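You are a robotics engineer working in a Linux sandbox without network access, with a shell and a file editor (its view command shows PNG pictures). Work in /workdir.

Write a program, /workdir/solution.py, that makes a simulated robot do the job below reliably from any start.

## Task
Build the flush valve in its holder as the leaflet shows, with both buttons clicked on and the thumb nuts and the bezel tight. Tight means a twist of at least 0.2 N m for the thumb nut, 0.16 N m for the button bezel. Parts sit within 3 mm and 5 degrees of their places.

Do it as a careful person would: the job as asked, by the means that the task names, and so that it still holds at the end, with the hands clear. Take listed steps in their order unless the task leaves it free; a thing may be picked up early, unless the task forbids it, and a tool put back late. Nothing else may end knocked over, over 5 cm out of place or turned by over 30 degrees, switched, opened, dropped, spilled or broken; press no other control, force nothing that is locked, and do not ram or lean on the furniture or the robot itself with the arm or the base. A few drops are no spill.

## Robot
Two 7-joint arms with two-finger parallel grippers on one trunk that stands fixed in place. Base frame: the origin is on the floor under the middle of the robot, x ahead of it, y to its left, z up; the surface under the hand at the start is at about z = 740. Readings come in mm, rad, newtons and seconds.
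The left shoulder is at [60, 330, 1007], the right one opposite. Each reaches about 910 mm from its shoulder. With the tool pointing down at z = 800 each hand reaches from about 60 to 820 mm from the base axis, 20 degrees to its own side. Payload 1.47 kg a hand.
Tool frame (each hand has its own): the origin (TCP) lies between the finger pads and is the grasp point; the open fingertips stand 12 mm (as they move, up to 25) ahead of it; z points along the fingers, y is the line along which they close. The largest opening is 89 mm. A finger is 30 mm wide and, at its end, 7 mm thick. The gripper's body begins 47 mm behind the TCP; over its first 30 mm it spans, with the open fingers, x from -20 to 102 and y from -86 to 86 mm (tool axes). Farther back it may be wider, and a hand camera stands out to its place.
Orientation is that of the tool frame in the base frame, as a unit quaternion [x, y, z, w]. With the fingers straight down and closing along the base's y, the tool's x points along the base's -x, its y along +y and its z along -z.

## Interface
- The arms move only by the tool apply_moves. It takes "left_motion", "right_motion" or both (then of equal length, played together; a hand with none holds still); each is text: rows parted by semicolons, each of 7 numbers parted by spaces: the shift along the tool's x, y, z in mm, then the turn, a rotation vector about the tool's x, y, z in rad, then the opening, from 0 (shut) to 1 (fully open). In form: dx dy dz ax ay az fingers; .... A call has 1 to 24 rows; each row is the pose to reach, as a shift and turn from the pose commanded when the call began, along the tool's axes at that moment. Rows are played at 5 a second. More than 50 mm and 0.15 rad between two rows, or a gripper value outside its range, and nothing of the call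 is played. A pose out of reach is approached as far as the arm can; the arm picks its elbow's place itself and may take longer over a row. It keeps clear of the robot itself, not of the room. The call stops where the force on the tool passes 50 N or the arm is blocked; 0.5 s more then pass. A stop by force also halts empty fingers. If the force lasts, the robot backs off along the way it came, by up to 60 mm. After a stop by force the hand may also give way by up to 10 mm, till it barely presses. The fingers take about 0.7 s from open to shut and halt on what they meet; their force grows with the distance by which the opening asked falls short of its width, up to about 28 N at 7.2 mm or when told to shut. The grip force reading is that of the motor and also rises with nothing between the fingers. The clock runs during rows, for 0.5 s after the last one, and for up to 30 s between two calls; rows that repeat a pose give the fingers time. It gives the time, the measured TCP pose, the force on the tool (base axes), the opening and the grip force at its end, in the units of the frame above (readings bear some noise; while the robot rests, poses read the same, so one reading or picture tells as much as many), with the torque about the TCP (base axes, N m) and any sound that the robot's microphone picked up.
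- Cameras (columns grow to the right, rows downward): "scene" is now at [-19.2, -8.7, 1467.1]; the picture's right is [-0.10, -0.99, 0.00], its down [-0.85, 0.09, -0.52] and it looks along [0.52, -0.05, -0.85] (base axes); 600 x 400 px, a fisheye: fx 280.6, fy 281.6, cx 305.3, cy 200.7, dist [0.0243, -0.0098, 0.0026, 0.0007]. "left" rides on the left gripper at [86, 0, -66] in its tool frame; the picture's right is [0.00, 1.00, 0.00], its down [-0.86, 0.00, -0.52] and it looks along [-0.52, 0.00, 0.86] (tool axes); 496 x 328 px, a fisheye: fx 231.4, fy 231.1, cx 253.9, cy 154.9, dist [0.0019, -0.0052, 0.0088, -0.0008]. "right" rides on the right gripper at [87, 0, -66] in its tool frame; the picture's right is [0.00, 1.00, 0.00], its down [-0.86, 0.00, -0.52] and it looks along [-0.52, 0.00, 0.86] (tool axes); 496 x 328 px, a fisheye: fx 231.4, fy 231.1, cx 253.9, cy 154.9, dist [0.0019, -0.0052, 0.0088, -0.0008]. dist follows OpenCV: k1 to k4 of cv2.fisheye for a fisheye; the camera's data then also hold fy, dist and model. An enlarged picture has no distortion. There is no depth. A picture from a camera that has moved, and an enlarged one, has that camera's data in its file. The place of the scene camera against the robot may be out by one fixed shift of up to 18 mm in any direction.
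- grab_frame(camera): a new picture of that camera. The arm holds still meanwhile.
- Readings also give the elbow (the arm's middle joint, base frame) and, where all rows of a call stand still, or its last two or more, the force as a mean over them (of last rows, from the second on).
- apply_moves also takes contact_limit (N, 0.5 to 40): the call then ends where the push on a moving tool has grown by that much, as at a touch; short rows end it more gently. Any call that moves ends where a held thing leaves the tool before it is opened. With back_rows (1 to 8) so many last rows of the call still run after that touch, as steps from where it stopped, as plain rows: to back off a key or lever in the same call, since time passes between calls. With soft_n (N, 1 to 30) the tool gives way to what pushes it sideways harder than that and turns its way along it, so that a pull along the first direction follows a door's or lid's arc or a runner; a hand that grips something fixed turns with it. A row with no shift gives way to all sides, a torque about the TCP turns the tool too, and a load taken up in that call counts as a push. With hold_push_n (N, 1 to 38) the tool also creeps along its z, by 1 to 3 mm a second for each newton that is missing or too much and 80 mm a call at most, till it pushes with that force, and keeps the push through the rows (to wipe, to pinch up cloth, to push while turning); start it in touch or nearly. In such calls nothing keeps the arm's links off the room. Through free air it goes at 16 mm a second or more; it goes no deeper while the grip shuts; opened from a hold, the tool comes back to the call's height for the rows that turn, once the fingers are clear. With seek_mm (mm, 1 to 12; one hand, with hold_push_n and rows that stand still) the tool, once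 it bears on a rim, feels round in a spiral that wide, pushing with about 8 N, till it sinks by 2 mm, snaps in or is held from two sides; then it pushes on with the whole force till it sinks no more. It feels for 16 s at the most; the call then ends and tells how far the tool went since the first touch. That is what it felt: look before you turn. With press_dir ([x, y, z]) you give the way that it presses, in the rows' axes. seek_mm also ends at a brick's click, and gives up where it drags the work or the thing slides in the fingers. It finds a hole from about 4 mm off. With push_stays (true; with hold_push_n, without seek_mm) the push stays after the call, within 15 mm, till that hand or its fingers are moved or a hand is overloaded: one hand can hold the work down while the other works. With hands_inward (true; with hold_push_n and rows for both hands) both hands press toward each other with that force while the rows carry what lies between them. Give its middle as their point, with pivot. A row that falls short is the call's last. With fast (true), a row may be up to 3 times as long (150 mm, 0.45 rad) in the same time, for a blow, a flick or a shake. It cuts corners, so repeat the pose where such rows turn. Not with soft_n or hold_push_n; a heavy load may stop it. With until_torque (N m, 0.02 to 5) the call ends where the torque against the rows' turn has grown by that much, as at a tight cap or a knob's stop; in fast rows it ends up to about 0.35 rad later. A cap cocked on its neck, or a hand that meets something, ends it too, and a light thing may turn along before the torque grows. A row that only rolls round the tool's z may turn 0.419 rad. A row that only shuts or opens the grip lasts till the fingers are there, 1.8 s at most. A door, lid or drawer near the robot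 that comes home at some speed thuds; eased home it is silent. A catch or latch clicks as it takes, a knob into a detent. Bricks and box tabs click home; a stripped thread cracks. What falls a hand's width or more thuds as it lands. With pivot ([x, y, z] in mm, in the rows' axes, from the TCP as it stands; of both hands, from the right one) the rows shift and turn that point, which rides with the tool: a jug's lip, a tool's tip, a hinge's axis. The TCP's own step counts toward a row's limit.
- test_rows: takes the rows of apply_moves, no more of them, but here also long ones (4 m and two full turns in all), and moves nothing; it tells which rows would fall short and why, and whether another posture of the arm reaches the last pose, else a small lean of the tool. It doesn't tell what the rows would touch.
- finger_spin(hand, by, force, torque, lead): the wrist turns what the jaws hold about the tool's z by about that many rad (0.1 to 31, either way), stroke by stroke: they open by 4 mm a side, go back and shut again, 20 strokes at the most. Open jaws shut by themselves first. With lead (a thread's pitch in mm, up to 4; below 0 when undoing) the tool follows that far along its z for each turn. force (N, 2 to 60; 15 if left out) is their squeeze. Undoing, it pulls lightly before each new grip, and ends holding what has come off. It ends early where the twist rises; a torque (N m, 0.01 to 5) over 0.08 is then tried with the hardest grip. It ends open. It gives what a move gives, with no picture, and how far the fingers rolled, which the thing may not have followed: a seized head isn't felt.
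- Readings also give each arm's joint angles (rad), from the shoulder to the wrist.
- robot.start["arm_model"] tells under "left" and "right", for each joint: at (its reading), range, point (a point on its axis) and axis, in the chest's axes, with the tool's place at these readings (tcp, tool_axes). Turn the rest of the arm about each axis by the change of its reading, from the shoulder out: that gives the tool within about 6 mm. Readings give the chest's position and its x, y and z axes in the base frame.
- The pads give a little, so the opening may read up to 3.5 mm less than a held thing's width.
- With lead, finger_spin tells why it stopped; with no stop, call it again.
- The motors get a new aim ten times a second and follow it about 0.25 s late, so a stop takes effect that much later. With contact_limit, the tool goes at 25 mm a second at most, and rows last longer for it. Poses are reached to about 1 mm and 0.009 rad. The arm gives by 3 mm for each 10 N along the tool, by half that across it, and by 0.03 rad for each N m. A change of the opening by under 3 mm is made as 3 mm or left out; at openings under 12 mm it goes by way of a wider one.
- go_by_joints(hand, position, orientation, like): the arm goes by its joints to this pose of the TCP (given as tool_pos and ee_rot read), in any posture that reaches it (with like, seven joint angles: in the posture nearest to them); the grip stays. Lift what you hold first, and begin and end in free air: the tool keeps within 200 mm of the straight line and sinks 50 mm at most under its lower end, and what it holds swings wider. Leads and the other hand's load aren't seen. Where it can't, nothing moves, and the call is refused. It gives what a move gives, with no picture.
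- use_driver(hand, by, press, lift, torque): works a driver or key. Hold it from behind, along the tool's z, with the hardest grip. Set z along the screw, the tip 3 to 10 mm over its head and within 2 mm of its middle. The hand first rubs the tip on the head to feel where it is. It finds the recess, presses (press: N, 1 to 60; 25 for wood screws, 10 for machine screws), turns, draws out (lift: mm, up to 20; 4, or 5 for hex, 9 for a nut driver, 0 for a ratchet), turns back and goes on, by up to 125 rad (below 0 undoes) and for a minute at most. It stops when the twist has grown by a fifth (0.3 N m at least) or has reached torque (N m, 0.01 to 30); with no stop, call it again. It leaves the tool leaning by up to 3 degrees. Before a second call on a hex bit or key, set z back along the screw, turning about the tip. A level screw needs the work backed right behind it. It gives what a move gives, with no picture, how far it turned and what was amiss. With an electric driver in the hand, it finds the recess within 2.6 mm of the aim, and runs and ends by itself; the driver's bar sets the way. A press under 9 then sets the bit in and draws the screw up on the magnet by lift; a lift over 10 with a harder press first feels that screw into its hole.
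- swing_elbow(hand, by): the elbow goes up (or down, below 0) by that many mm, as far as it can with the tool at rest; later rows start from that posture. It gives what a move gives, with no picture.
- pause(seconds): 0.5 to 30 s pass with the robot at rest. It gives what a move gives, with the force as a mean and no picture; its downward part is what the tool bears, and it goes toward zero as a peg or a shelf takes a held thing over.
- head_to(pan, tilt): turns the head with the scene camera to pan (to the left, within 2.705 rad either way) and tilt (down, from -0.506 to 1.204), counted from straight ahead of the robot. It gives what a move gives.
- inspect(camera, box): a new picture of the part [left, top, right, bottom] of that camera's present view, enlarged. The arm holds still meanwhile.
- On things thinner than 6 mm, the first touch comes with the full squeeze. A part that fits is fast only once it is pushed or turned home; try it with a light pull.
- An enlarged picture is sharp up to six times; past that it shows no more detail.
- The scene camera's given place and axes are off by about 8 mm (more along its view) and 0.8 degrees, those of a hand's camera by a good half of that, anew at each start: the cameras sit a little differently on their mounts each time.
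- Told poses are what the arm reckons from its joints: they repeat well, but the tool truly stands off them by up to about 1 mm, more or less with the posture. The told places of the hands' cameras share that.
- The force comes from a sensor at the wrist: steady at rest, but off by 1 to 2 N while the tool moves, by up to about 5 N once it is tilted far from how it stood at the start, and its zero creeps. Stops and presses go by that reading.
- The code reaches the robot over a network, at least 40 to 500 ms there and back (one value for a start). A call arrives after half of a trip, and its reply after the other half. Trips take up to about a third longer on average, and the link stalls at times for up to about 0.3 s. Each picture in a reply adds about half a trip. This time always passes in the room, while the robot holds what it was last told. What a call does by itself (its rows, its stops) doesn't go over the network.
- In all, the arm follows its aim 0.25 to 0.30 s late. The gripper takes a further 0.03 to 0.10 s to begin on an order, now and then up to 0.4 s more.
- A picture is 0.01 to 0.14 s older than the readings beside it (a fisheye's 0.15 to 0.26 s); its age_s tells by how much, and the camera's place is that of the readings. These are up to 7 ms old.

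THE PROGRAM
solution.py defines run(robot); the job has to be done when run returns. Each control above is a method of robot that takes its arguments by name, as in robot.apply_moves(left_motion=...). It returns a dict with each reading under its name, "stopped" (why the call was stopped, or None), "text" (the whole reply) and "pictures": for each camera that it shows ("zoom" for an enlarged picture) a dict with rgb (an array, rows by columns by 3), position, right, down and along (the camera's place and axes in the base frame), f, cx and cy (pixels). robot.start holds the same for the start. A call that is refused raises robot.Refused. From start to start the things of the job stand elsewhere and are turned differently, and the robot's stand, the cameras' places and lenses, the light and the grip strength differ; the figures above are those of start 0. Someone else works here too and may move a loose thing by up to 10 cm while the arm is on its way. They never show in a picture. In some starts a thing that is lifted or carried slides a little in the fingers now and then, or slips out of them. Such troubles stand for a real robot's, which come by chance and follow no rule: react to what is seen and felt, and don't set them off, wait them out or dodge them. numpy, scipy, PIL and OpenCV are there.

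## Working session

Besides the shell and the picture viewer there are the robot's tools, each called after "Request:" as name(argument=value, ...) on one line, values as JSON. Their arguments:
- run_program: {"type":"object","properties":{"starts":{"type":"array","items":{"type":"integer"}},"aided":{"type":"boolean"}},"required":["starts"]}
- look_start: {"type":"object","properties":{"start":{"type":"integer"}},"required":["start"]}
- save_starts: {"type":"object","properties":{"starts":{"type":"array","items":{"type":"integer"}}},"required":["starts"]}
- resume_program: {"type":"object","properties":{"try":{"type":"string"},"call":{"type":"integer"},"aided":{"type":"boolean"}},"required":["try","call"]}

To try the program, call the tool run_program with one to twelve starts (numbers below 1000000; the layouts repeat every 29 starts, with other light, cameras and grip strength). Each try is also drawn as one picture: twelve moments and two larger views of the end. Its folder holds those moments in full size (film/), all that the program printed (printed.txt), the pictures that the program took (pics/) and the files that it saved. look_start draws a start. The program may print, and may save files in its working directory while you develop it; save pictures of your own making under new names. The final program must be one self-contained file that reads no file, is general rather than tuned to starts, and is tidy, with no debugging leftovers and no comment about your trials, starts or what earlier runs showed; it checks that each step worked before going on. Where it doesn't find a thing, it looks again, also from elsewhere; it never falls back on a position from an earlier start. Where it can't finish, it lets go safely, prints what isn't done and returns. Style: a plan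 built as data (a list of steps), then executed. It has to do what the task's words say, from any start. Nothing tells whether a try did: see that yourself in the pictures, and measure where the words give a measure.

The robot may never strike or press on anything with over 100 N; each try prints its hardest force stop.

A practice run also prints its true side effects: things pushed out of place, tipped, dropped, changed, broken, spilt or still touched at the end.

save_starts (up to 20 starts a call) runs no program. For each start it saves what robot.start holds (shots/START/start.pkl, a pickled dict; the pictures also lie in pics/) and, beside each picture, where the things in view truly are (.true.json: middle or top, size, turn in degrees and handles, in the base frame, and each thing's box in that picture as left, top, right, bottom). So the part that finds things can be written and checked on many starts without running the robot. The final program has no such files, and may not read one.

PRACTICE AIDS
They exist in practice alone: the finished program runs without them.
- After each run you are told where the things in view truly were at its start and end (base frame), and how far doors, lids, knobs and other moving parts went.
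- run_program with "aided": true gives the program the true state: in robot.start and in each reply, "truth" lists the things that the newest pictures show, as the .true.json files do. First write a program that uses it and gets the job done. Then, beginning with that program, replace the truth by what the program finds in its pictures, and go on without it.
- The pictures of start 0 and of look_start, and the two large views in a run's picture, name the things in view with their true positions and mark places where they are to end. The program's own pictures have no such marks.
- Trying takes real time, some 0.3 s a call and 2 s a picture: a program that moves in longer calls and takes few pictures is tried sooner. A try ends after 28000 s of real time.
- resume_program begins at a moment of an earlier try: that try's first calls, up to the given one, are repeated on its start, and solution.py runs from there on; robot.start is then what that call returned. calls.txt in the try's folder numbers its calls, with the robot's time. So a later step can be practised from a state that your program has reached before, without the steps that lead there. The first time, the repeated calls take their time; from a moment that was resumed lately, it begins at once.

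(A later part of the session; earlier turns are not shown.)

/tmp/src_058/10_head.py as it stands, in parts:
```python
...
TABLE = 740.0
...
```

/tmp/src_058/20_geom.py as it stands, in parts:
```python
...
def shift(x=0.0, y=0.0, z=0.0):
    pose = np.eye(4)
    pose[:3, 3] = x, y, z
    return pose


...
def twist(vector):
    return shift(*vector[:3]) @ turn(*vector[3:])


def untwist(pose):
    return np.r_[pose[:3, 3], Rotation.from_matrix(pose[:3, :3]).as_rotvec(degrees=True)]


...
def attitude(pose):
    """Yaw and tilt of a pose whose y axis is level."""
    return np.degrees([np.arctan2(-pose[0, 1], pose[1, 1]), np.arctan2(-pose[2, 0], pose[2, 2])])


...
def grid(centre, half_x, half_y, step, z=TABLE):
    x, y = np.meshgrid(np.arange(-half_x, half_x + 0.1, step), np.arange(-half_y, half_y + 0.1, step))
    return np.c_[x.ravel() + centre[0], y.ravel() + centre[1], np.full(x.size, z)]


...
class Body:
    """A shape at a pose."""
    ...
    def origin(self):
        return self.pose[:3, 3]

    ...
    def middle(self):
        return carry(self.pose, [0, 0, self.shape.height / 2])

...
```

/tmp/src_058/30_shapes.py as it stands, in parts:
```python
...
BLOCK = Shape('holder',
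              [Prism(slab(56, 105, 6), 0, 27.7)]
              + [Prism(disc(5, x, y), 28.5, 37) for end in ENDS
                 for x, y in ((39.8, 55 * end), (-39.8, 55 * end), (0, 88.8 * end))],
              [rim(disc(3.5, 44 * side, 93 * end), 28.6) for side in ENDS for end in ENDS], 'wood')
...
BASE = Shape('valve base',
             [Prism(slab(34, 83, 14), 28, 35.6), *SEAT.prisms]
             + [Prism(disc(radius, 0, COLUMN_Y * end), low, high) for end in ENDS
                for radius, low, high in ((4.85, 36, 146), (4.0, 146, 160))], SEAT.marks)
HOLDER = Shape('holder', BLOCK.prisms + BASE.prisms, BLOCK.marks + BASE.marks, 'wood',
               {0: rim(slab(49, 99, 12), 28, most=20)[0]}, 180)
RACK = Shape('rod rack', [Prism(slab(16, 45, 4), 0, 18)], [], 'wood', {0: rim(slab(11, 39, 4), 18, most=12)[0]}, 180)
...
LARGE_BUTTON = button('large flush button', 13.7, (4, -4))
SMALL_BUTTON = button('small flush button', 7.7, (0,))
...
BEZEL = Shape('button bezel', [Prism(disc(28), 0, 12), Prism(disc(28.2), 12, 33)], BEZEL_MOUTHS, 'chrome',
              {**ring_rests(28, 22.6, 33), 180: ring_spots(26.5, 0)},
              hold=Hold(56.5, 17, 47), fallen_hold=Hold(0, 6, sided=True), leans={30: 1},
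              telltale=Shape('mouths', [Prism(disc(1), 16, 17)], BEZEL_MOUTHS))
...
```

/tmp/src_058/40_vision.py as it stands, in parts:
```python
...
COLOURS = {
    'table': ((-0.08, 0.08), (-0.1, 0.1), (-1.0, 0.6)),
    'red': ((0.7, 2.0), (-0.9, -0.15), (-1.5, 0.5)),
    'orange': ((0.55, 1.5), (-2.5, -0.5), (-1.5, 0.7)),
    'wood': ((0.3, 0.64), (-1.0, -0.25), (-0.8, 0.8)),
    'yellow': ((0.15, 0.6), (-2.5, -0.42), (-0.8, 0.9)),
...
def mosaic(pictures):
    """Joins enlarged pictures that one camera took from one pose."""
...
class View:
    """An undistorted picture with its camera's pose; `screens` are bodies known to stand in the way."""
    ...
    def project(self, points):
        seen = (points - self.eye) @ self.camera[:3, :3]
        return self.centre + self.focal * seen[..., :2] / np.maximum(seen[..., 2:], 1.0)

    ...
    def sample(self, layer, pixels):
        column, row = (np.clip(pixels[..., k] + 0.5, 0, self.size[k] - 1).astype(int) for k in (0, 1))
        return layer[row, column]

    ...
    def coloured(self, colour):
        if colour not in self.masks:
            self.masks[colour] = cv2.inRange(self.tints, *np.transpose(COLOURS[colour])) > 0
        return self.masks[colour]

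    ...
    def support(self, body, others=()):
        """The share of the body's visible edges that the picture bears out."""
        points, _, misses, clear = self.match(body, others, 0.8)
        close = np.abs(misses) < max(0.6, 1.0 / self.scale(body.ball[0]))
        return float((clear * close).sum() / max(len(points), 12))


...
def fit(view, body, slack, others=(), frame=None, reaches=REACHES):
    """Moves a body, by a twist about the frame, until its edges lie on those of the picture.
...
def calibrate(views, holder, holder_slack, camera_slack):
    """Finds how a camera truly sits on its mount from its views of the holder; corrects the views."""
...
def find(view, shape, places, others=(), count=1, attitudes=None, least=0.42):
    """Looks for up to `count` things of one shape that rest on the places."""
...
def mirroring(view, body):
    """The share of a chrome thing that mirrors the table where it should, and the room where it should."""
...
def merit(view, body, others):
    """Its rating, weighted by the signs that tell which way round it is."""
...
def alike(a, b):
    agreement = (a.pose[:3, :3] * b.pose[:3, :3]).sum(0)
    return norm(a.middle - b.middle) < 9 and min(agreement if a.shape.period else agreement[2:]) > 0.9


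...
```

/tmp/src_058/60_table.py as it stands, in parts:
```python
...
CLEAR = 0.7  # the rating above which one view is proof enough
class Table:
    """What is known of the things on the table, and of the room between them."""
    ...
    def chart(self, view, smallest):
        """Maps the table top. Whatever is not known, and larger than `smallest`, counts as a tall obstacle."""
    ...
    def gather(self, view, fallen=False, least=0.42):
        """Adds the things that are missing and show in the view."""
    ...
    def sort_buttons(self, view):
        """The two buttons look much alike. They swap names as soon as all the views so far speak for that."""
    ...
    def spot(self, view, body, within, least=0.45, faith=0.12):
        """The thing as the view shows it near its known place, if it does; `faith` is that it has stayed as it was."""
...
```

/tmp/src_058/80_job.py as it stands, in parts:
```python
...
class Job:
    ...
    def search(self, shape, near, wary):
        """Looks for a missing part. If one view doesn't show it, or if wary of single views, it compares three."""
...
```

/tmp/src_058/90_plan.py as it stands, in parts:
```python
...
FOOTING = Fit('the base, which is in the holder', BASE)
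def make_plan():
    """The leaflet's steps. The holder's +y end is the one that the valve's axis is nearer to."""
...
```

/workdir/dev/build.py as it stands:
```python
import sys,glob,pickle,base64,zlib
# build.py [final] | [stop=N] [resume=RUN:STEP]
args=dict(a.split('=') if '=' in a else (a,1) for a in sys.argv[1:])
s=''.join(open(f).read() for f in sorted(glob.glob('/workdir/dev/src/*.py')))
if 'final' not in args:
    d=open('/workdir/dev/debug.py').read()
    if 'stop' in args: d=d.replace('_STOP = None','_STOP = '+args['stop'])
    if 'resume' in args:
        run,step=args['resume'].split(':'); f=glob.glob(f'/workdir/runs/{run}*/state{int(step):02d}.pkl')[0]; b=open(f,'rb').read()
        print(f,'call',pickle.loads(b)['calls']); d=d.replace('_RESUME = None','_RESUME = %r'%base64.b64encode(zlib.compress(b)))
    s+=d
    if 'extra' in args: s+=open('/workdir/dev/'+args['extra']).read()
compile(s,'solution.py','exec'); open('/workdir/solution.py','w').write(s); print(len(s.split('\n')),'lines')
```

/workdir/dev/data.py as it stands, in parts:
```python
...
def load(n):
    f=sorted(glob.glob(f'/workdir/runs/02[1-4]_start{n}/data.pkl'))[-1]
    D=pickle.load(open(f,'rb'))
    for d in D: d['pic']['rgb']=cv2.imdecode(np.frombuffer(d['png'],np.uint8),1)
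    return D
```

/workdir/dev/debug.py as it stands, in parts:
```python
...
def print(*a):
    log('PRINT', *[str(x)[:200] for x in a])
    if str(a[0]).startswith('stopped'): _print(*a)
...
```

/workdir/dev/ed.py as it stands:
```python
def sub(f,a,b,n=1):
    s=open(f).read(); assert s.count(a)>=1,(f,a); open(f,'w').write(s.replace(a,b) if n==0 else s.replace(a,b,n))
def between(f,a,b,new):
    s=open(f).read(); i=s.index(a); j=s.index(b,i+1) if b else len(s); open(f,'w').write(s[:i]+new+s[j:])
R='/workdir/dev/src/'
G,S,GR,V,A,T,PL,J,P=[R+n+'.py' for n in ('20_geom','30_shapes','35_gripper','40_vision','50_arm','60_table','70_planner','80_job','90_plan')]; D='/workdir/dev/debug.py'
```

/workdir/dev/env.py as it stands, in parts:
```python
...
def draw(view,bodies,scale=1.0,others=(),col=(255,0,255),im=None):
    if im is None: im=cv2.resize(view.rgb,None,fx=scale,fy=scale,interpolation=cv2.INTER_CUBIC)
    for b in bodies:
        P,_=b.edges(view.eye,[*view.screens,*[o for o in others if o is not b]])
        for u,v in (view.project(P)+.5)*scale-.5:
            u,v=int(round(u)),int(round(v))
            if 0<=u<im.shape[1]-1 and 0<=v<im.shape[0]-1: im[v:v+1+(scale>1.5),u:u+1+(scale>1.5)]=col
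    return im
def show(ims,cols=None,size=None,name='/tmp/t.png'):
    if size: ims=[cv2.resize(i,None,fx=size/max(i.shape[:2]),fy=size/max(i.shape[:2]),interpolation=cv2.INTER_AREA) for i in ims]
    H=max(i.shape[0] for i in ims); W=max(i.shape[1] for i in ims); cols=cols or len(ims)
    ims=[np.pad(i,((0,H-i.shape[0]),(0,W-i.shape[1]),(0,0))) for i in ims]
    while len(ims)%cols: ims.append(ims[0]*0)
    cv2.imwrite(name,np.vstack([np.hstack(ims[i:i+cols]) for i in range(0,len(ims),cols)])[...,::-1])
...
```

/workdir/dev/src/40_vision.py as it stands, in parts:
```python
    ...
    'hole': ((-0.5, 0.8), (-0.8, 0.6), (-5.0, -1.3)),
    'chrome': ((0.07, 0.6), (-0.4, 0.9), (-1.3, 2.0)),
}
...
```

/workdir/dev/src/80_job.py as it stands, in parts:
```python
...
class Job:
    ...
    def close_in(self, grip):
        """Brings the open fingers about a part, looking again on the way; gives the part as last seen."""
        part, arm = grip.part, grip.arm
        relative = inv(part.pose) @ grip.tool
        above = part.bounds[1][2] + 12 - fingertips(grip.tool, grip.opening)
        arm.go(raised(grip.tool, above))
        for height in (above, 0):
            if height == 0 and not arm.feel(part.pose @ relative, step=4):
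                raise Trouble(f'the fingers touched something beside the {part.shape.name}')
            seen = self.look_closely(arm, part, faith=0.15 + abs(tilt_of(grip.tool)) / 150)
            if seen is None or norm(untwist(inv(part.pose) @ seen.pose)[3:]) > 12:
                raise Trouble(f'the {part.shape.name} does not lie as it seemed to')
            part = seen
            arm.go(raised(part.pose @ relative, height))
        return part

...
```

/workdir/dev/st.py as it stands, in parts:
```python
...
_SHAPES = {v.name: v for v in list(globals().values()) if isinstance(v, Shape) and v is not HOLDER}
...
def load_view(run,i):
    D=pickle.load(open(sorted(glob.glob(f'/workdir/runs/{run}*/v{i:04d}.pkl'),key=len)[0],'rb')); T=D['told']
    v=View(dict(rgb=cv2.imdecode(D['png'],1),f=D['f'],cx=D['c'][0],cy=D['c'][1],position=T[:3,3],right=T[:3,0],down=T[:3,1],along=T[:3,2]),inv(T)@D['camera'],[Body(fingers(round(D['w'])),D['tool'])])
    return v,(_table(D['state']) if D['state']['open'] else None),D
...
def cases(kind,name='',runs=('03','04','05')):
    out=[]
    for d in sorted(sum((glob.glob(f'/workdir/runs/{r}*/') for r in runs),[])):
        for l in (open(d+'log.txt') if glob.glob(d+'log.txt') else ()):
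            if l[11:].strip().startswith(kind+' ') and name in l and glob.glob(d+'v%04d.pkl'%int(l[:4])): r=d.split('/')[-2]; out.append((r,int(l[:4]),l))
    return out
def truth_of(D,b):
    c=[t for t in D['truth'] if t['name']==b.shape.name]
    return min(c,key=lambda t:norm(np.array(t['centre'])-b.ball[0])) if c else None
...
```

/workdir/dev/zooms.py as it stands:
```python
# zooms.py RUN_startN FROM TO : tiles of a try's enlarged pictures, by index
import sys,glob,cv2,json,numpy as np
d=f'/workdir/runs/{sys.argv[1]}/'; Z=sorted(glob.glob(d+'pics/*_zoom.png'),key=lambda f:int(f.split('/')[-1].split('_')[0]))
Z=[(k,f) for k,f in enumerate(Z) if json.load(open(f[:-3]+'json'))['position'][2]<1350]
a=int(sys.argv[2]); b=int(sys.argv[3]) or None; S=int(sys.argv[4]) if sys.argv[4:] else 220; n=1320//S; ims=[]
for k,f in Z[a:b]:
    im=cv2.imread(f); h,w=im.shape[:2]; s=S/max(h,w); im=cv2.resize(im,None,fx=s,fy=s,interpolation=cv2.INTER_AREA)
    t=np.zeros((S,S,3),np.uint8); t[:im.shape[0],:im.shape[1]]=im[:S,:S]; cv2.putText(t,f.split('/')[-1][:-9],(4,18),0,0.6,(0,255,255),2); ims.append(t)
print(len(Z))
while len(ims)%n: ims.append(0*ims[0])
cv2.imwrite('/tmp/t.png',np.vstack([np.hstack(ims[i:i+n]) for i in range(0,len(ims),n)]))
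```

View /tmp/t.png

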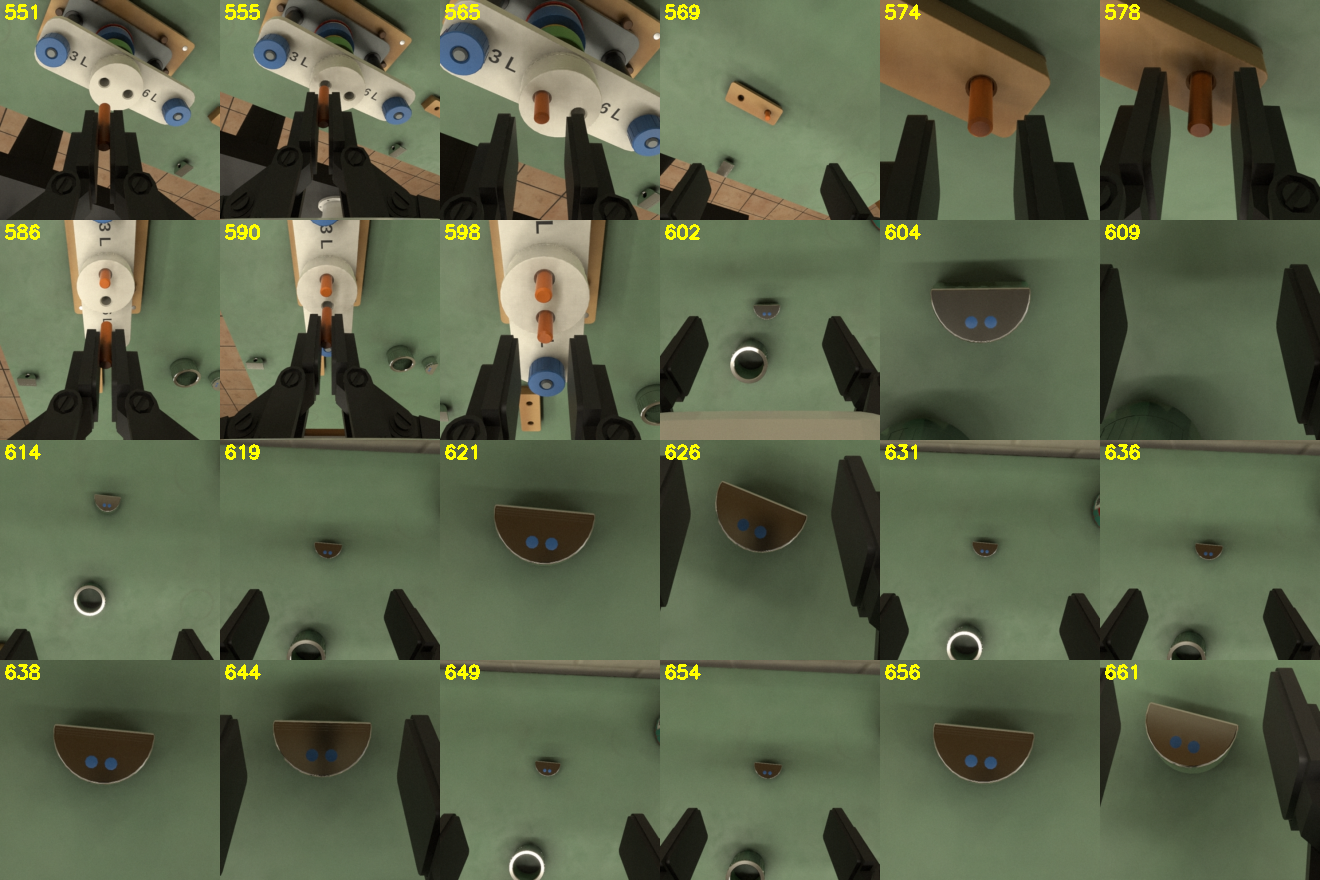

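```bash
cd /workdir; sed -n 140,330p dev/src/50_arm.py; grep -n "def button" -A32 dev/src/30_shapes.py
```

```text
        joint = self.sign * np.degrees(self.joints[6])
        joint *= abs(wrap(heading_of(start) - heading_of(self.pose))) < 1
        last = spelled(start, self.bearing(start[:3, 3]) + joint + wrap(self.winding(start) - joint))
        poses = []
        for goal in goals:
            change = wrap(heading_of(goal) - last[3])
            heading = last[3] + change if abs(change) < 10 else self.bearing(goal[:3, 3]) + self.winding(goal)
            aim = spelled(goal, heading)
            count = int(max(norm(aim[:3] - last[:3]) / step, norm(aim[3:] - last[3:]) / turn_step)) + 1
            for x, y, z, heading, roll, pitch in np.linspace(last, aim, count + 1)[1:]:
                poses.append(shift(x, y, z) @ turn(z=heading) @ turn(roll, pitch) @ DOWN)
            last = aim
        return poses

    def rows(self, poses):
        back, rows, last = inv(self.aim), [], np.zeros(3)
        for pose in poses:
            step = untwist(back @ pose)
            last = min((step[3:], step[3:] - 360 * unit(step[3:])), key=lambda turned: norm(turned - last))
            rows.append(' '.join(f'{value:.4f}' for value in (*step[:3], *np.radians(last), self.asked / WIDEST)))
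        return {self.side + '_motion': '; '.join(rows)}

    def fault(self, goals):
        """What the robot has against the way through the goals, if anything."""
        poses = self.way(goals, step=300, turn_step=45)
        verdict = self.link.call('test_rows', **self.rows(poses))['text'] if len(poses) <= 24 else 'would fall short'
        return verdict if 'fall short' in verdict else ''

    def play(self, poses, **options):
        """Goes through the poses; returns False if something stopped it."""
        for first in range(0, len(poses), 22):
            batch = poses[first:first + 22]
            reply = self.link.call('apply_moves', **self.rows(batch), **options)
            # The joints stick a little, so after a short free move the reading corrects the aim only in part.
            miss = untwist(inv(batch[-1]) @ self.pose)
            short = norm(batch[-1][:3, 3] - self.aim[:3, 3]) < 45 and norm(miss) < 1.6
            self.aim = batch[-1] @ twist(0.35 * miss) if short else self.pose
            if self.load and self.opening < self.gripped - 4.5:
                name, self.load = self.load.shape.name, None
                raise Slip(f'the {name} has slipped out of the fingers')
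            if reply['stopped']:
                return False
            if norm(miss[:3]) > 25 and 'hold_push_n' not in options:
                raise Trouble(f'the {self.side} arm fell short of a pose')
        return True

    def go(self, *goals, step=40.0):
        for _ in range(2):
            if not self.play(self.way(goals, step)):
                raise Trouble(f'the {self.side} arm was stopped on its way')
            goals = goals[-1:]
            miss = untwist(inv(self.pose) @ goals[0])
            if norm(miss[:3]) < 6 and norm(miss[3:]) < 2.5:
                return
        raise Trouble(f'the {self.side} arm fell short of a pose')

    def untangle(self):
        for joints in np.linspace(self.joints, AT_EASE, 5 if self.contorted else 3)[1:]:
            pose = self.reckon(joints)
            self.link.call('go_by_joints', hand=self.side, position=pose[:3, 3].tolist(), like=joints.tolist(),
                           orientation=Rotation.from_matrix(pose[:3, :3]).as_quat().tolist())
            self.aim = self.pose

    def feel(self, goal, force=6.0, step=2.5):
        """Goes slowly to the goal; returns False if it touched something first."""
        return self.play(self.way([goal], step), contact_limit=force)

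    def press(self, force, rows=12, **options):
        self.play([self.aim] * rows, hold_push_n=force, **options)

    def seek(self, force):
        """Feels round for the way down."""
        self.press(force, rows=3, seek_mm=3, press_dir=self.downward)

    def swivel(self, point, angle):
        """Turns what the fingertips rest on about the upright through a point."""
        goal = shift(*point) @ turn(z=angle) @ inv(shift(*point)) @ self.aim
        self.play([self.aim] * 4 + self.way([goal] * 3, turn_step=1.5, start=self.aim), hold_push_n=5)

    def shove(self, force):
        """Pushes along the fingers until nothing gives any more."""
        for _ in range(5):
            before = self.pose[2, 3]
            self.press(force, soft_n=2)
            if before - self.pose[2, 3] < 0.7:
                break
        self.ease()

    def ease(self):
        """Takes the push off the tool, so that it doesn't spring on when the fingers open."""
        self.press(1, rows=16, soft_n=2)

    def spin(self, lead, torque):
        """Screws what is between the fingers down by up to two turns; True if it stood the torque."""
        reply = self.link.call('finger_spin', hand=self.side, by=12.6, lead=lead, torque=torque)
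        self.aim, self.asked = self.pose, self.opening
        return 'torque asked' in (reply['stopped'] or '')

    def jaws(self, opening):
        self.asked = float(np.clip(opening, 0, WIDEST))
        self.play([self.aim])

    def let_go(self, opening):
        self.load = None
        self.jaws(opening)

    def view_load(self):
        return self.view(self.held.middle, 1.2 * self.held.ball[1] + 20)

    def view(self, point, radius):
        """An enlarged picture of what lies about a point."""
        self.link.call('pause', seconds=0.5)
        seen = carry(inv(self.pose @ self.mount), point)
        focal, centre = self.lens['f'], np.array([self.lens['cx'], self.lens['cy']])
        pixel = centre + focal * np.arctan2(norm(seen[:2]), seen[2]) * unit(seen[:2])
        size, half = np.array(self.lens['rgb'].shape[1::-1]), focal * np.arctan(radius / norm(seen))
        first, last = np.clip(pixel - half, 0, size), np.clip(pixel + half, 0, size)
        if (last - first < 20).any():
            raise Trouble(f'the {self.side} camera does not see the place')
        picture = self.link.call('inspect', camera=self.side, box=np.r_[first, last].tolist())['pictures']['zoom']
        return View(picture, self.camera_error, [Body(fingers(round(self.opening)), self.pose)])
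24:def button(name, flat, dots):
25-    """The origin is the socket, x points away from the flat side."""
26-    half = np.degrees(np.arccos((12 - flat) / 21))
27-    outline = arc(21, -12, 0, -half, half, 25)
28-    face = 0.7 * outline + 0.3 * outline.mean(0)
29-    marks = [rim(outline, 19.5), rim(disc(5.2), 0), *(rim(disc(2.4, 0, y), 24) for y in dots)]
30-    rests = {0: rim(face, 24, most=12)[0], 90: levels([[-flat, y] for y in (-15, -5, 5, 15)], (5, 10, 15)),
31-             180: rim(face, 0, most=12)[0], -90: levels(arc(21, -12, 0, -24, 24, 4), (5, 10, 15))}
32-    telltale = Shape('groove, socket and dots', [Prism(box(-flat - 0.1, -flat, -18, 18), 19.2, 19.8)], marks)
33-    patches = {'blue': levels(np.vstack([disc(1, 0, y) for y in dots]), [24.1]), 'hole': levels(disc(1.5), [-0.1])}
34-    return Shape(name, [Prism(outline, 0, 24)], marks, 'chrome', rests, 360,
35-                 Hold(np.ptp(outline[:, 1]), 12, x=max(-flat + 1, -10), sided=True), telltale=telltale, patches=patches)
36-
37-
38-VALVE_Y, COLUMN_Y, ROD_Y, SLOT_Y = 5.0, 67.0, 12.0, 24.0
39-ENDS = (1, -1)
40-
41-BLOCK = Shape('holder',
42-              [Prism(slab(56, 105, 6), 0, 27.7)]
43-              + [Prism(disc(5, x, y), 28.5, 37) for end in ENDS
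44-                 for x, y in ((39.8, 55 * end), (-39.8, 55 * end), (0, 88.8 * end))],
45-              [rim(disc(3.5, 44 * side, 93 * end), 28.6) for side in ENDS for end in ENDS], 'wood')
46-SEAT = Shape('valve seat', [Prism(disc(27.6, 0, VALVE_Y), 36, 41.3), Prism(disc(5.1, 0, VALVE_Y), 42, 87.7)],
47-             [rim(disc(22.1, 0, VALVE_Y), 41)])
48-BASE = Shape('valve base',
49-             [Prism(slab(34, 83, 14), 28, 35.6), *SEAT.prisms]
50-             + [Prism(disc(radius, 0, COLUMN_Y * end), low, high) for end in ENDS
51-                for radius, low, high in ((4.85, 36, 146), (4.0, 146, 160))], SEAT.marks)
52-HOLDER = Shape('holder', BLOCK.prisms + BASE.prisms, BLOCK.marks + BASE.marks, 'wood',
53-               {0: rim(slab(49, 99, 12), 28, most=20)[0]}, 180)
54-RACK = Shape('rod rack', [Prism(slab(16, 45, 4), 0, 18)], [], 'wood', {0: rim(slab(11, 39, 4), 18, most=12)[0]}, 180)
55-
56-SEAL = Shape('valve seal', [Prism(disc(28.4), 0, 4), Prism(disc(9.7), 4, 16)],
```

```bash
cd /workdir; cat > dev/t_replay.py <<'E'
exec(open('/workdir/dev/st.py').read())
def pic(run,n):
    f=f'/workdir/runs/{run}/pics/{n:03d}_zoom.'; return dict(json.load(open(f+'json')),rgb=cv2.imread(f+'png')[...,::-1].copy())
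def hand_pics(run):
    ns=sorted(int(f.split('/')[-1].split('_')[0]) for f in glob.glob(f'/workdir/runs/{run}/pics/*_zoom.json'))
    return [n for n in ns if json.load(open(f'/workdir/runs/{run}/pics/{n:03d}_zoom.json'))['position'][2]<1350]
def errors(run,C):
    ns=hand_pics(run); out=[]
    for k in (0,3):
        views=[View(pic(run,n)) for n in ns[k:k+3]]; H=Body(HOLDER,shift(*C,TABLE))
        for _ in range(2): e,H=calibrate(views,H,(30,30,.5,.05,.05,3),(5,5,6,.6,.6,.6))
        out.append((e,H,views[1].eye))
    return out
E
cat > /tmp/a.py <<'E'
exec(open('/workdir/dev/t_replay.py').read())
run='058_start2042'; E=errors(run,(595,-5))
for e,H,eye in E: print(untwist(e),H.origin,eye)
e,H,_=max(E,key=lambda x:x[2][1])
tb=Table(Counter()); tb.block=Body(BLOCK,H.pose)
v=View(pic(run,621),e)
b=find(v,LARGE_BUTTON,grid((922,-297),20,20,1))[0]; print(b.middle,attitude(b.pose),b.rating)
ims=[]
for n in (621,626,644,661):
    v=View(pic(run,n),e)
    st=fit(v,b,(3,3,0,0,0,5)); st.rating=v.support(st)
    print(n,'stayed',st.middle,attitude(st.pose),'r%.2f m%.2f mirror %.2f'%(st.rating,merit(v,st,[]),mirroring(v,st)), 'cam tilt',v.camera[:3,2])
    s=tb.spot(v,b,7,.35,.15+45/150)
    if s: print('   spot',s.middle,attitude(s.pose),'r%.2f m%.2f mirror %.2f'%(s.rating,merit(v,s,[]),mirroring(v,s)))
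    ims.append(draw(v,[s] if s else [],col=(255,255,0),im=draw(v,[st])))
show(ims,size=330)
E
python /tmp/a.py
```

```text
[-1.99 -1.36  2.28  0.1   0.02  0.04] [594.19  -5.09 740.04] [ 659.45  -59.65 1049.56]
[ 2.71  4.23  2.94 -0.03  0.33  0.16] [594.85  -3.77 740.  ] [ 665.52   35.29 1053.03]
[ 921.41 -291.12  752.  ] [-17.85 180.  ] 0.5053504467010498
621 stayed [ 920.82 -293.38  752.  ] [ -6.69 180.  ] r0.78 m0.07 mirror 0.19 cam tilt [-0.03 -0.01 -1.  ]
   spot [ 920.74 -294.61  752.  ] [ -0.41 180.  ] r0.51 m0.08 mirror 0.28
626 stayed [ 919.9  -293.76  752.  ] [ -5.17 180.  ] r0.69 m0.15 mirror 0.38 cam tilt [ 0.31  0.09 -0.95]
   spot [ 919.45 -294.21  752.  ] [176.73  -0.  ] r0.85 m0.23 mirror 0.29
644 stayed [ 919.76 -294.08  752.  ] [ -3.21 180.  ] r0.72 m0.54 mirror 0.86 cam tilt [ 0.16 -0.02 -0.99]
   spot [ 919.29 -294.09  752.  ] [176.8  -0. ] r0.96 m1.61 mirror 0.95
661 stayed [ 921.8  -292.09  752.  ] [-10.61 180.  ] r0.62 m0.43 mirror 0.75 cam tilt [ 0.47  0.09 -0.88]
   spot [ 919.98 -294.04  752.  ] [176.89  -0.  ] r0.98 m1.34 mirror 0.83
```

View /tmp/t.png

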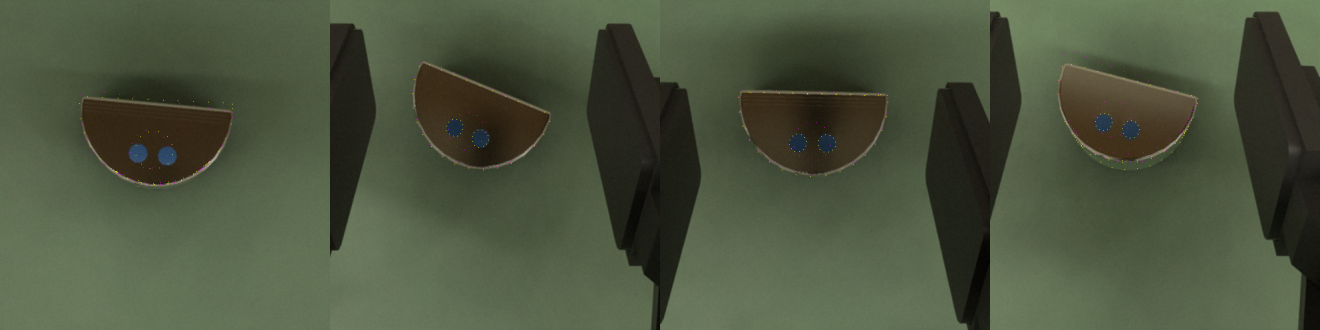

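```bash
cd /workdir; cat >> /tmp/a.py <<'E'
true=s
for n in (614,619,621,626,631,636,638,644,649,654,656,661):
    v=View(pic(run,n),e); t=v.sample(v.tints,v.project(true.spots)); print(n,np.median(t,0),t.min(0),t.max(0),'share %.2f'%v.sample(v.coloured('chrome'),v.project(true.spots)).mean())
v=View(pic(run,hand_pics(run)[4]),e); t=v.sample(v.tints,v.project(H.spots)); print('wood',np.median(t,0),t.min(0),t.max(0))
E
python /tmp/a.py | tail -13; grep -n "swap(part)\|fumbles" dev/src/*.py; sed -n 1,60p dev/t_twin2.py
```

```text
614 [ 0.25 -0.11 -0.36] [ 0.23 -0.2  -0.61] [ 0.29 -0.09 -0.28] share 1.00
619 [ 0.41 -0.43 -0.91] [ 0.37 -0.48 -0.96] [ 0.42 -0.37 -0.89] share 0.33
621 [ 0.41 -0.41 -0.79] [ 0.35 -0.49 -0.89] [ 0.42 -0.36 -0.73] share 0.33
626 [ 0.37 -0.4  -0.72] [ 0.3  -0.48 -1.06] [ 0.41 -0.21 -0.47] share 0.50
631 [ 0.36 -0.33 -0.78] [ 0.33 -0.38 -0.84] [ 0.38 -0.25 -0.73] share 1.00
636 [ 0.4  -0.43 -0.9 ] [ 0.36 -0.47 -0.94] [ 0.42 -0.31 -0.86] share 0.33
638 [ 0.38 -0.4  -0.78] [ 0.35 -0.46 -0.97] [ 0.42 -0.32 -0.67] share 0.50
644 [ 0.31 -0.28 -0.61] [ 0.27 -0.4  -1.  ] [ 0.36 -0.2  -0.47] share 1.00
649 [ 0.37 -0.36 -0.82] [ 0.33 -0.39 -0.85] [ 0.4  -0.25 -0.77] share 1.00
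654 [ 0.41 -0.42 -0.91] [ 0.36 -0.48 -0.93] [ 0.44 -0.3  -0.86] share 0.25
656 [ 0.39 -0.41 -0.77] [ 0.34 -0.51 -0.9 ] [ 0.42 -0.32 -0.72] share 0.42
661 [ 0.31 -0.23 -0.31] [ 0.25 -0.5  -0.66] [ 0.43 -0.12 -0.06] share 0.67
wood [ 0.36 -0.3   0.24] [ 0.2  -0.37 -0.44] [0.39 0.05 0.65]
dev/src/70_planner.py:39:    fumbles: list = field(default_factory=list)   # the grips that did not take hold
dev/src/70_planner.py:106:        return any(grip.arm is arm and norm(untwist(inv(grip.tool) @ tool)) < 14 for grip in self.lessons.fumbles)
dev/src/80_job.py:162:        table, last_seen = self.table, [grip.part.middle for grip in self.lessons.fumbles[-1:]]
dev/src/80_job.py:174:                table.swap(part)
dev/src/80_job.py:232:        self.table.swap(part)
dev/src/80_job.py:233:        self.lessons.fumbles.append(grip)
dev/src/80_job.py:241:        self.lessons.fumbles.pop()
dev/src/90_plan.py:28:            future.swap(part)
exec(open('/workdir/dev/st.py').read())
import sys
for d in sorted(glob.glob('/workdir/runs/04[0134]*/log.txt'))[::-1][int(sys.argv[1])::2]:
    r=d.split('/')[-2]
    try: c,v,old=overviews(r)[0]
    except Exception as e: print(r,e); continue
    out=[]; t0=time.time(); old.doubt=-100; old.sort_buttons(v); out.append('O%d %.2f |'%(sum(b.shape in TWINS for b in old.loose),old.doubt+100))
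    for _,n,l in cases('refresh','',(r+'/../'+r,))[:18]:
        if _!=r: continue
        v,tb,D=load_view(r,n); tb.doubt=-100; tb.sort_buttons(v)
        if tb.doubt!=-100: out.append('%.2f'%(tb.doubt+100))
    print(r,*out,'%.0fs'%(time.time()-t0),flush=True)
```

```bash
cd /workdir; awk 'NF>4' runs/058_start2050/calls.txt | head; ls runs/058_start2050 runs/058_start2050/film; ls runs/058_start2050/pics | grep -v zoom | head; python dev/zooms.py 058_start2050 70 142 146
```

```text
runs/058_start2050:
calls.txt
film
film.png
pics
printed.txt
solution.py

runs/058_start2050/film:
00_0s.png
01_37s.png
02_122s.png
03_177s.png
04_279s.png
05_400s.png
06_615s.png
07_882s.png
08_1135s.png
09_1328s.png
10_1635s.png
11_1853s.png
000_left.json
000_left.png
000_right.json
000_right.png
000_scene.json
000_scene.png
168
```

View /tmp/t.png

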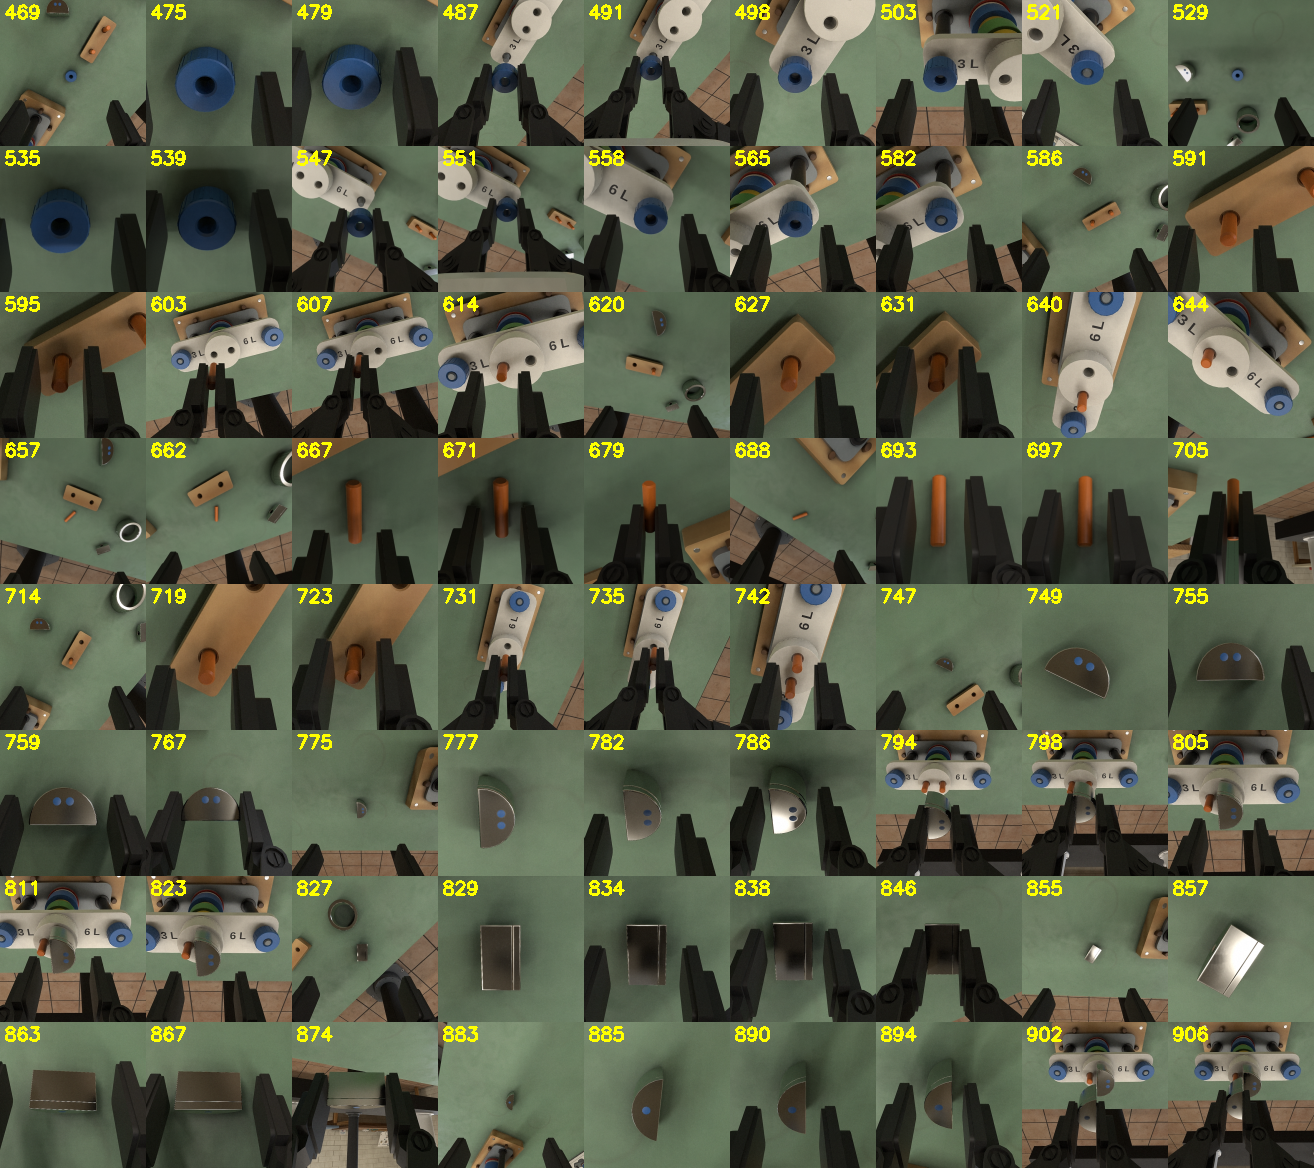

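```bash
cd /workdir; cat > dev/t_chrome.py <<'E'
# the close looks at chrome parts in earlier tries, with two colour ranges
exec(open('/workdir/dev/st.py').read())
import random
C=[c for c in cases('spot','button',('044','045','046','047','048','049','05'))]
random.seed(1); random.shuffle(C); C=C[int(sys.argv[1])::2][:110]
same=0; t0=time.time()
for r,n,l in C:
    if time.time()-t0>500: break
    m=re.search(r'spot (.*?) \[(.*?)\] rot\[(.*?)\]',l); P=twist(np.r_[np.fromstring(m[2],sep=' '),np.fromstring(m[3],sep=' ')]); b=Body(_SHAPES[m[1]],P)
    out=[]
    for low in (-0.4,-0.6):
        COLOURS['chrome']=((0.07,0.6),(low,0.9),(-1.3,2.0))
        v,tb,D=load_view(r,n); tb.loose=[x for x in tb.loose if norm(x.middle-b.middle)>25]
        out.append(tb.spot(v,b,7,0.35,0.0))
    a,c=out
    if a and c and norm(a.middle-c.middle)<0.5 and alike(a,c): same+=1
    else: print(r,n,m[1],[(x.middle.round(1),attitude(x.pose).round(),round(x.rating,2)) if x else None for x in out],truth_of(D,b) and (truth_of(D,b)['yaw'],truth_of(D,b)['tilt']),flush=True)
print('same',same,'of',len(C))
E
export OMP_NUM_THREADS=1 OPENBLAS_NUM_THREADS=1; python dev/t_chrome.py 0 > /tmp/c0.txt 2>&1 & python dev/t_chrome.py 1 > /tmp/c1.txt 2>&1; wait; cat /tmp/c0.txt /tmp/c1.txt | cut -c1-260
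```

```text
same 110 of 110
same 110 of 110
```

```bash
cd /workdir; python dev/zooms.py 058_start2043 -52 -22 165; sed -n 560,640p runs/058_start2043/calls.txt | awk '{printf "%s@%s:%s ", $1, $2, substr($4,1,4)}'
```

```text
130
560@1169.7:appl 561@1171.0:appl 562@1172.4:appl 563@1174.3:appl 564@1179.2:appl 565@1179.8:test 566@1180.7:appl 567@1184.5:appl 568@1185.7:paus 569@1185.9:insp 570@1188.7:appl 571@1193.1:appl 572@1194.3:appl 573@1195.6:appl 574@1195.8:test 575@1199.8:appl 576@1201.0:paus 577@1201.3:insp 578@1203.5:paus 579@1203.7:insp 580@1204.3:test 581@1205.8:appl 582@1207.6:appl 583@1208.9:paus 584@1209.0:insp 585@1211.3:appl 586@1213.2:appl 587@1214.4:paus 588@1214.6:insp 589@1216.0:appl 590@1217.4:appl 591@1218.7:appl 592@1220.1:appl 593@1222.3:appl 594@1225.9:appl 595@1227.1:paus 596@1227.3:insp 597@1228.4:appl 598@1229.4:appl 599@1230.6:paus 600@1230.7:insp 601@1231.9:appl 602@1232.8:appl 603@1235.0:appl 604@1236.2:appl 605@1237.5:appl 606@1238.7:paus 607@1238.9:insp 608@1239.4:test 609@1240.4:appl 610@1241.8:appl 611@1243.0:paus 612@1243.2:insp 613@1244.4:appl 614@1245.8:appl 615@1247.2:appl 616@1249.5:appl 617@1251.7:appl 618@1254.8:appl 619@1258.0:appl 620@1261.9:appl 621@1263.1:appl 622@1264.5:appl 623@1265.7:paus 624@1265.9:insp 625@1270.3:test 626@1272.8:appl 627@1274.1:paus 628@1274.3:insp 629@1276.4:paus 630@1276.6:insp 631@1280.8:test 632@1282.4:appl 633@1284.2:appl 634@1285.4:paus 635@1285.6:insp 636@1287.7:appl 637@1289.5:appl 638@1290.7:paus 639@1290.9:insp 640@1292.3:appl 
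```

View /tmp/t.png

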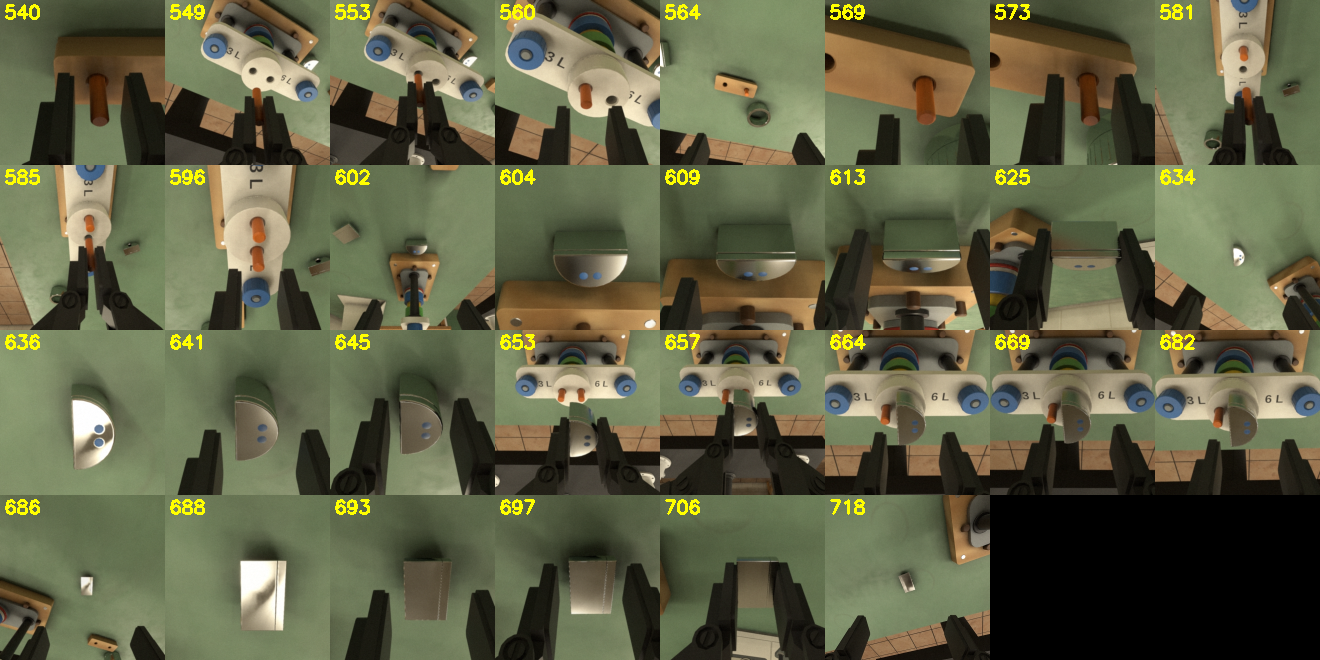

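```bash
cd /workdir; cat > /tmp/edit.py <<'E'
exec(open('/workdir/dev/ed.py').read())
sub(V,"'chrome': ((0.07, 0.6), (-0.4, 0.9), (-1.3, 2.0)),","'chrome': ((0.07, 0.6), (-0.6, 0.9), (-1.3, 2.0)),")
sub(A,"batch = poses[first:first + 22]","batch = poses[max(first - 1, 0):first + 22]")
sub(J,"""            if seen is None or norm(untwist(inv(part.pose) @ seen.pose)[3:]) > 12:
""","""            if seen is None or norm(untwist(inv(part.pose) @ seen.pose)[3:]) > 12:
                if seen and seen.rating > CLEAR:
                    self.table.loose.append(seen)
""")
E
python /tmp/edit.py; python /tmp/a.py | sed -n 3,11p
cat > dev/t_chrome2.py <<'E'
# the first survey of earlier tries, with two colour ranges
exec(open('/workdir/dev/t_replay.py').read())
t0=time.time()
for d in sorted(glob.glob('/workdir/runs/05[78]_*'))[int(sys.argv[1])::2]:
    run=d.split('/')[-1]
    if '1451' in run or time.time()-t0>500: continue
    ns=sorted(int(f.split('/')[-1].split('_')[0]) for f in glob.glob(d+'/pics/*_zoom.json'))[:6]
    v=View(mosaic([pic(run,n) for n in ns])); H=find(v,HOLDER,grid((580,0),330,400,5),least=0.2)[0]
    Ht=Body(HOLDER,shift(*(np.round((H.origin[:2]-45)/50)*50+45),TABLE)); calibrate([v],Ht,np.zeros(6),(12,12,15,.9,.9,.9))
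    tb=Table(Counter([RACK]+[s.shape for s in make_plan() if isinstance(s,Fit) and s.shape.colour!='chrome'])); tb.block=Body(BLOCK,Ht.pose); tb.built[FOOTING]=Body(BASE,Ht.pose)
    tb.chart(v,95); tb.gather(v); base=list(tb.loose); tb.needed.update([BEZEL,LARGE_BUTTON,SMALL_BUTTON]); out=[]
    for low in (-0.4,-0.6):
        COLOURS['chrome']=((0.07,0.6),(low,0.9),(-1.3,2.0)); v.masks.pop('chrome',None); tb.loose=list(base); tb.doubt=0
        tb.gather(v); tb.sort_buttons(v)
        out.append(sorted((b.shape.name[:8],*b.middle[:2].round().tolist(),round(b.rating,1)) for b in tb.loose if b.shape.colour=='chrome'))
    print(run,len(base),'same %d'%len(out[0]) if out[0]==out[1] else out,flush=True)
E
export OMP_NUM_THREADS=1 OPENBLAS_NUM_THREADS=1; python dev/t_chrome2.py 0 > /tmp/c0.txt 2>&1 & python dev/t_chrome2.py 1 > /tmp/c1.txt 2>&1; wait; cat /tmp/c0.txt /tmp/c1.txt | cut -c1-300
```

```text
[ 920.21 -294.16  752.  ] [177.47   0.  ] 0.8668447136878967
621 stayed [ 920.2  -294.15  752.  ] [177.47   0.  ] r0.88 m1.40 mirror 0.94 cam tilt [-0.03 -0.01 -1.  ]
   spot [ 920.2  -294.15  752.  ] [177.47   0.  ] r0.88 m1.40 mirror 0.94
626 stayed [ 919.45 -294.2   752.  ] [176.71   0.  ] r1.00 m1.67 mirror 0.95 cam tilt [ 0.31  0.09 -0.95]
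   spot [ 919.45 -294.2   752.  ] [176.71   0.  ] r1.00 m1.67 mirror 0.95
644 stayed [ 919.29 -294.09  752.  ] [176.78   0.  ] r0.96 m1.61 mirror 0.95 cam tilt [ 0.16 -0.02 -0.99]
   spot [ 919.28 -294.09  752.  ] [176.72  -0.  ] r0.96 m1.61 mirror 0.95
661 stayed [ 919.98 -294.03  752.  ] [176.91   0.  ] r0.98 m1.61 mirror 0.94 cam tilt [ 0.47  0.09 -0.88]
   spot [ 919.98 -294.03  752.  ] [176.91   0.  ] r0.98 m1.61 mirror 0.94
057_start1454 14 same 3
057_start1457 14 same 3
057_start1460 14 same 3
057_start1464 14 same 3
057_start1467 14 same 3
058_start2030 14 same 3
058_start2035 14 same 3
058_start2043 14 same 3
058_start2051 14 same 3
058_start2054 14 same 3
058_start2057 14 same 3
057_start1452 14 same 3
057_start1455 14 same 3
057_start1458 14 same 3
057_start1461 14 same 3
057_start1465 14 same 3
057_start1468 14 same 3
058_start2031 14 same 3
058_start2042 13 same 3
058_start2050 14 same 3
058_start2053 14 same 3
058_start2056 14 same 3
058_start2058 14 same 3
```

```bash
cd /workdir; python dev/build.py; cat dev/odd.sh
```

```text
2507 lines
# only the steps with something unusual
python /workdir/dev/sm.py "$@" | grep -E "^==|SEARCH|DROP|STUCK|REFUSED|CRASH|held\(|seek.*seek|sNone|\[[0-9]+ [a-zA-Z]" | cut -c1-${W:-420}
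```

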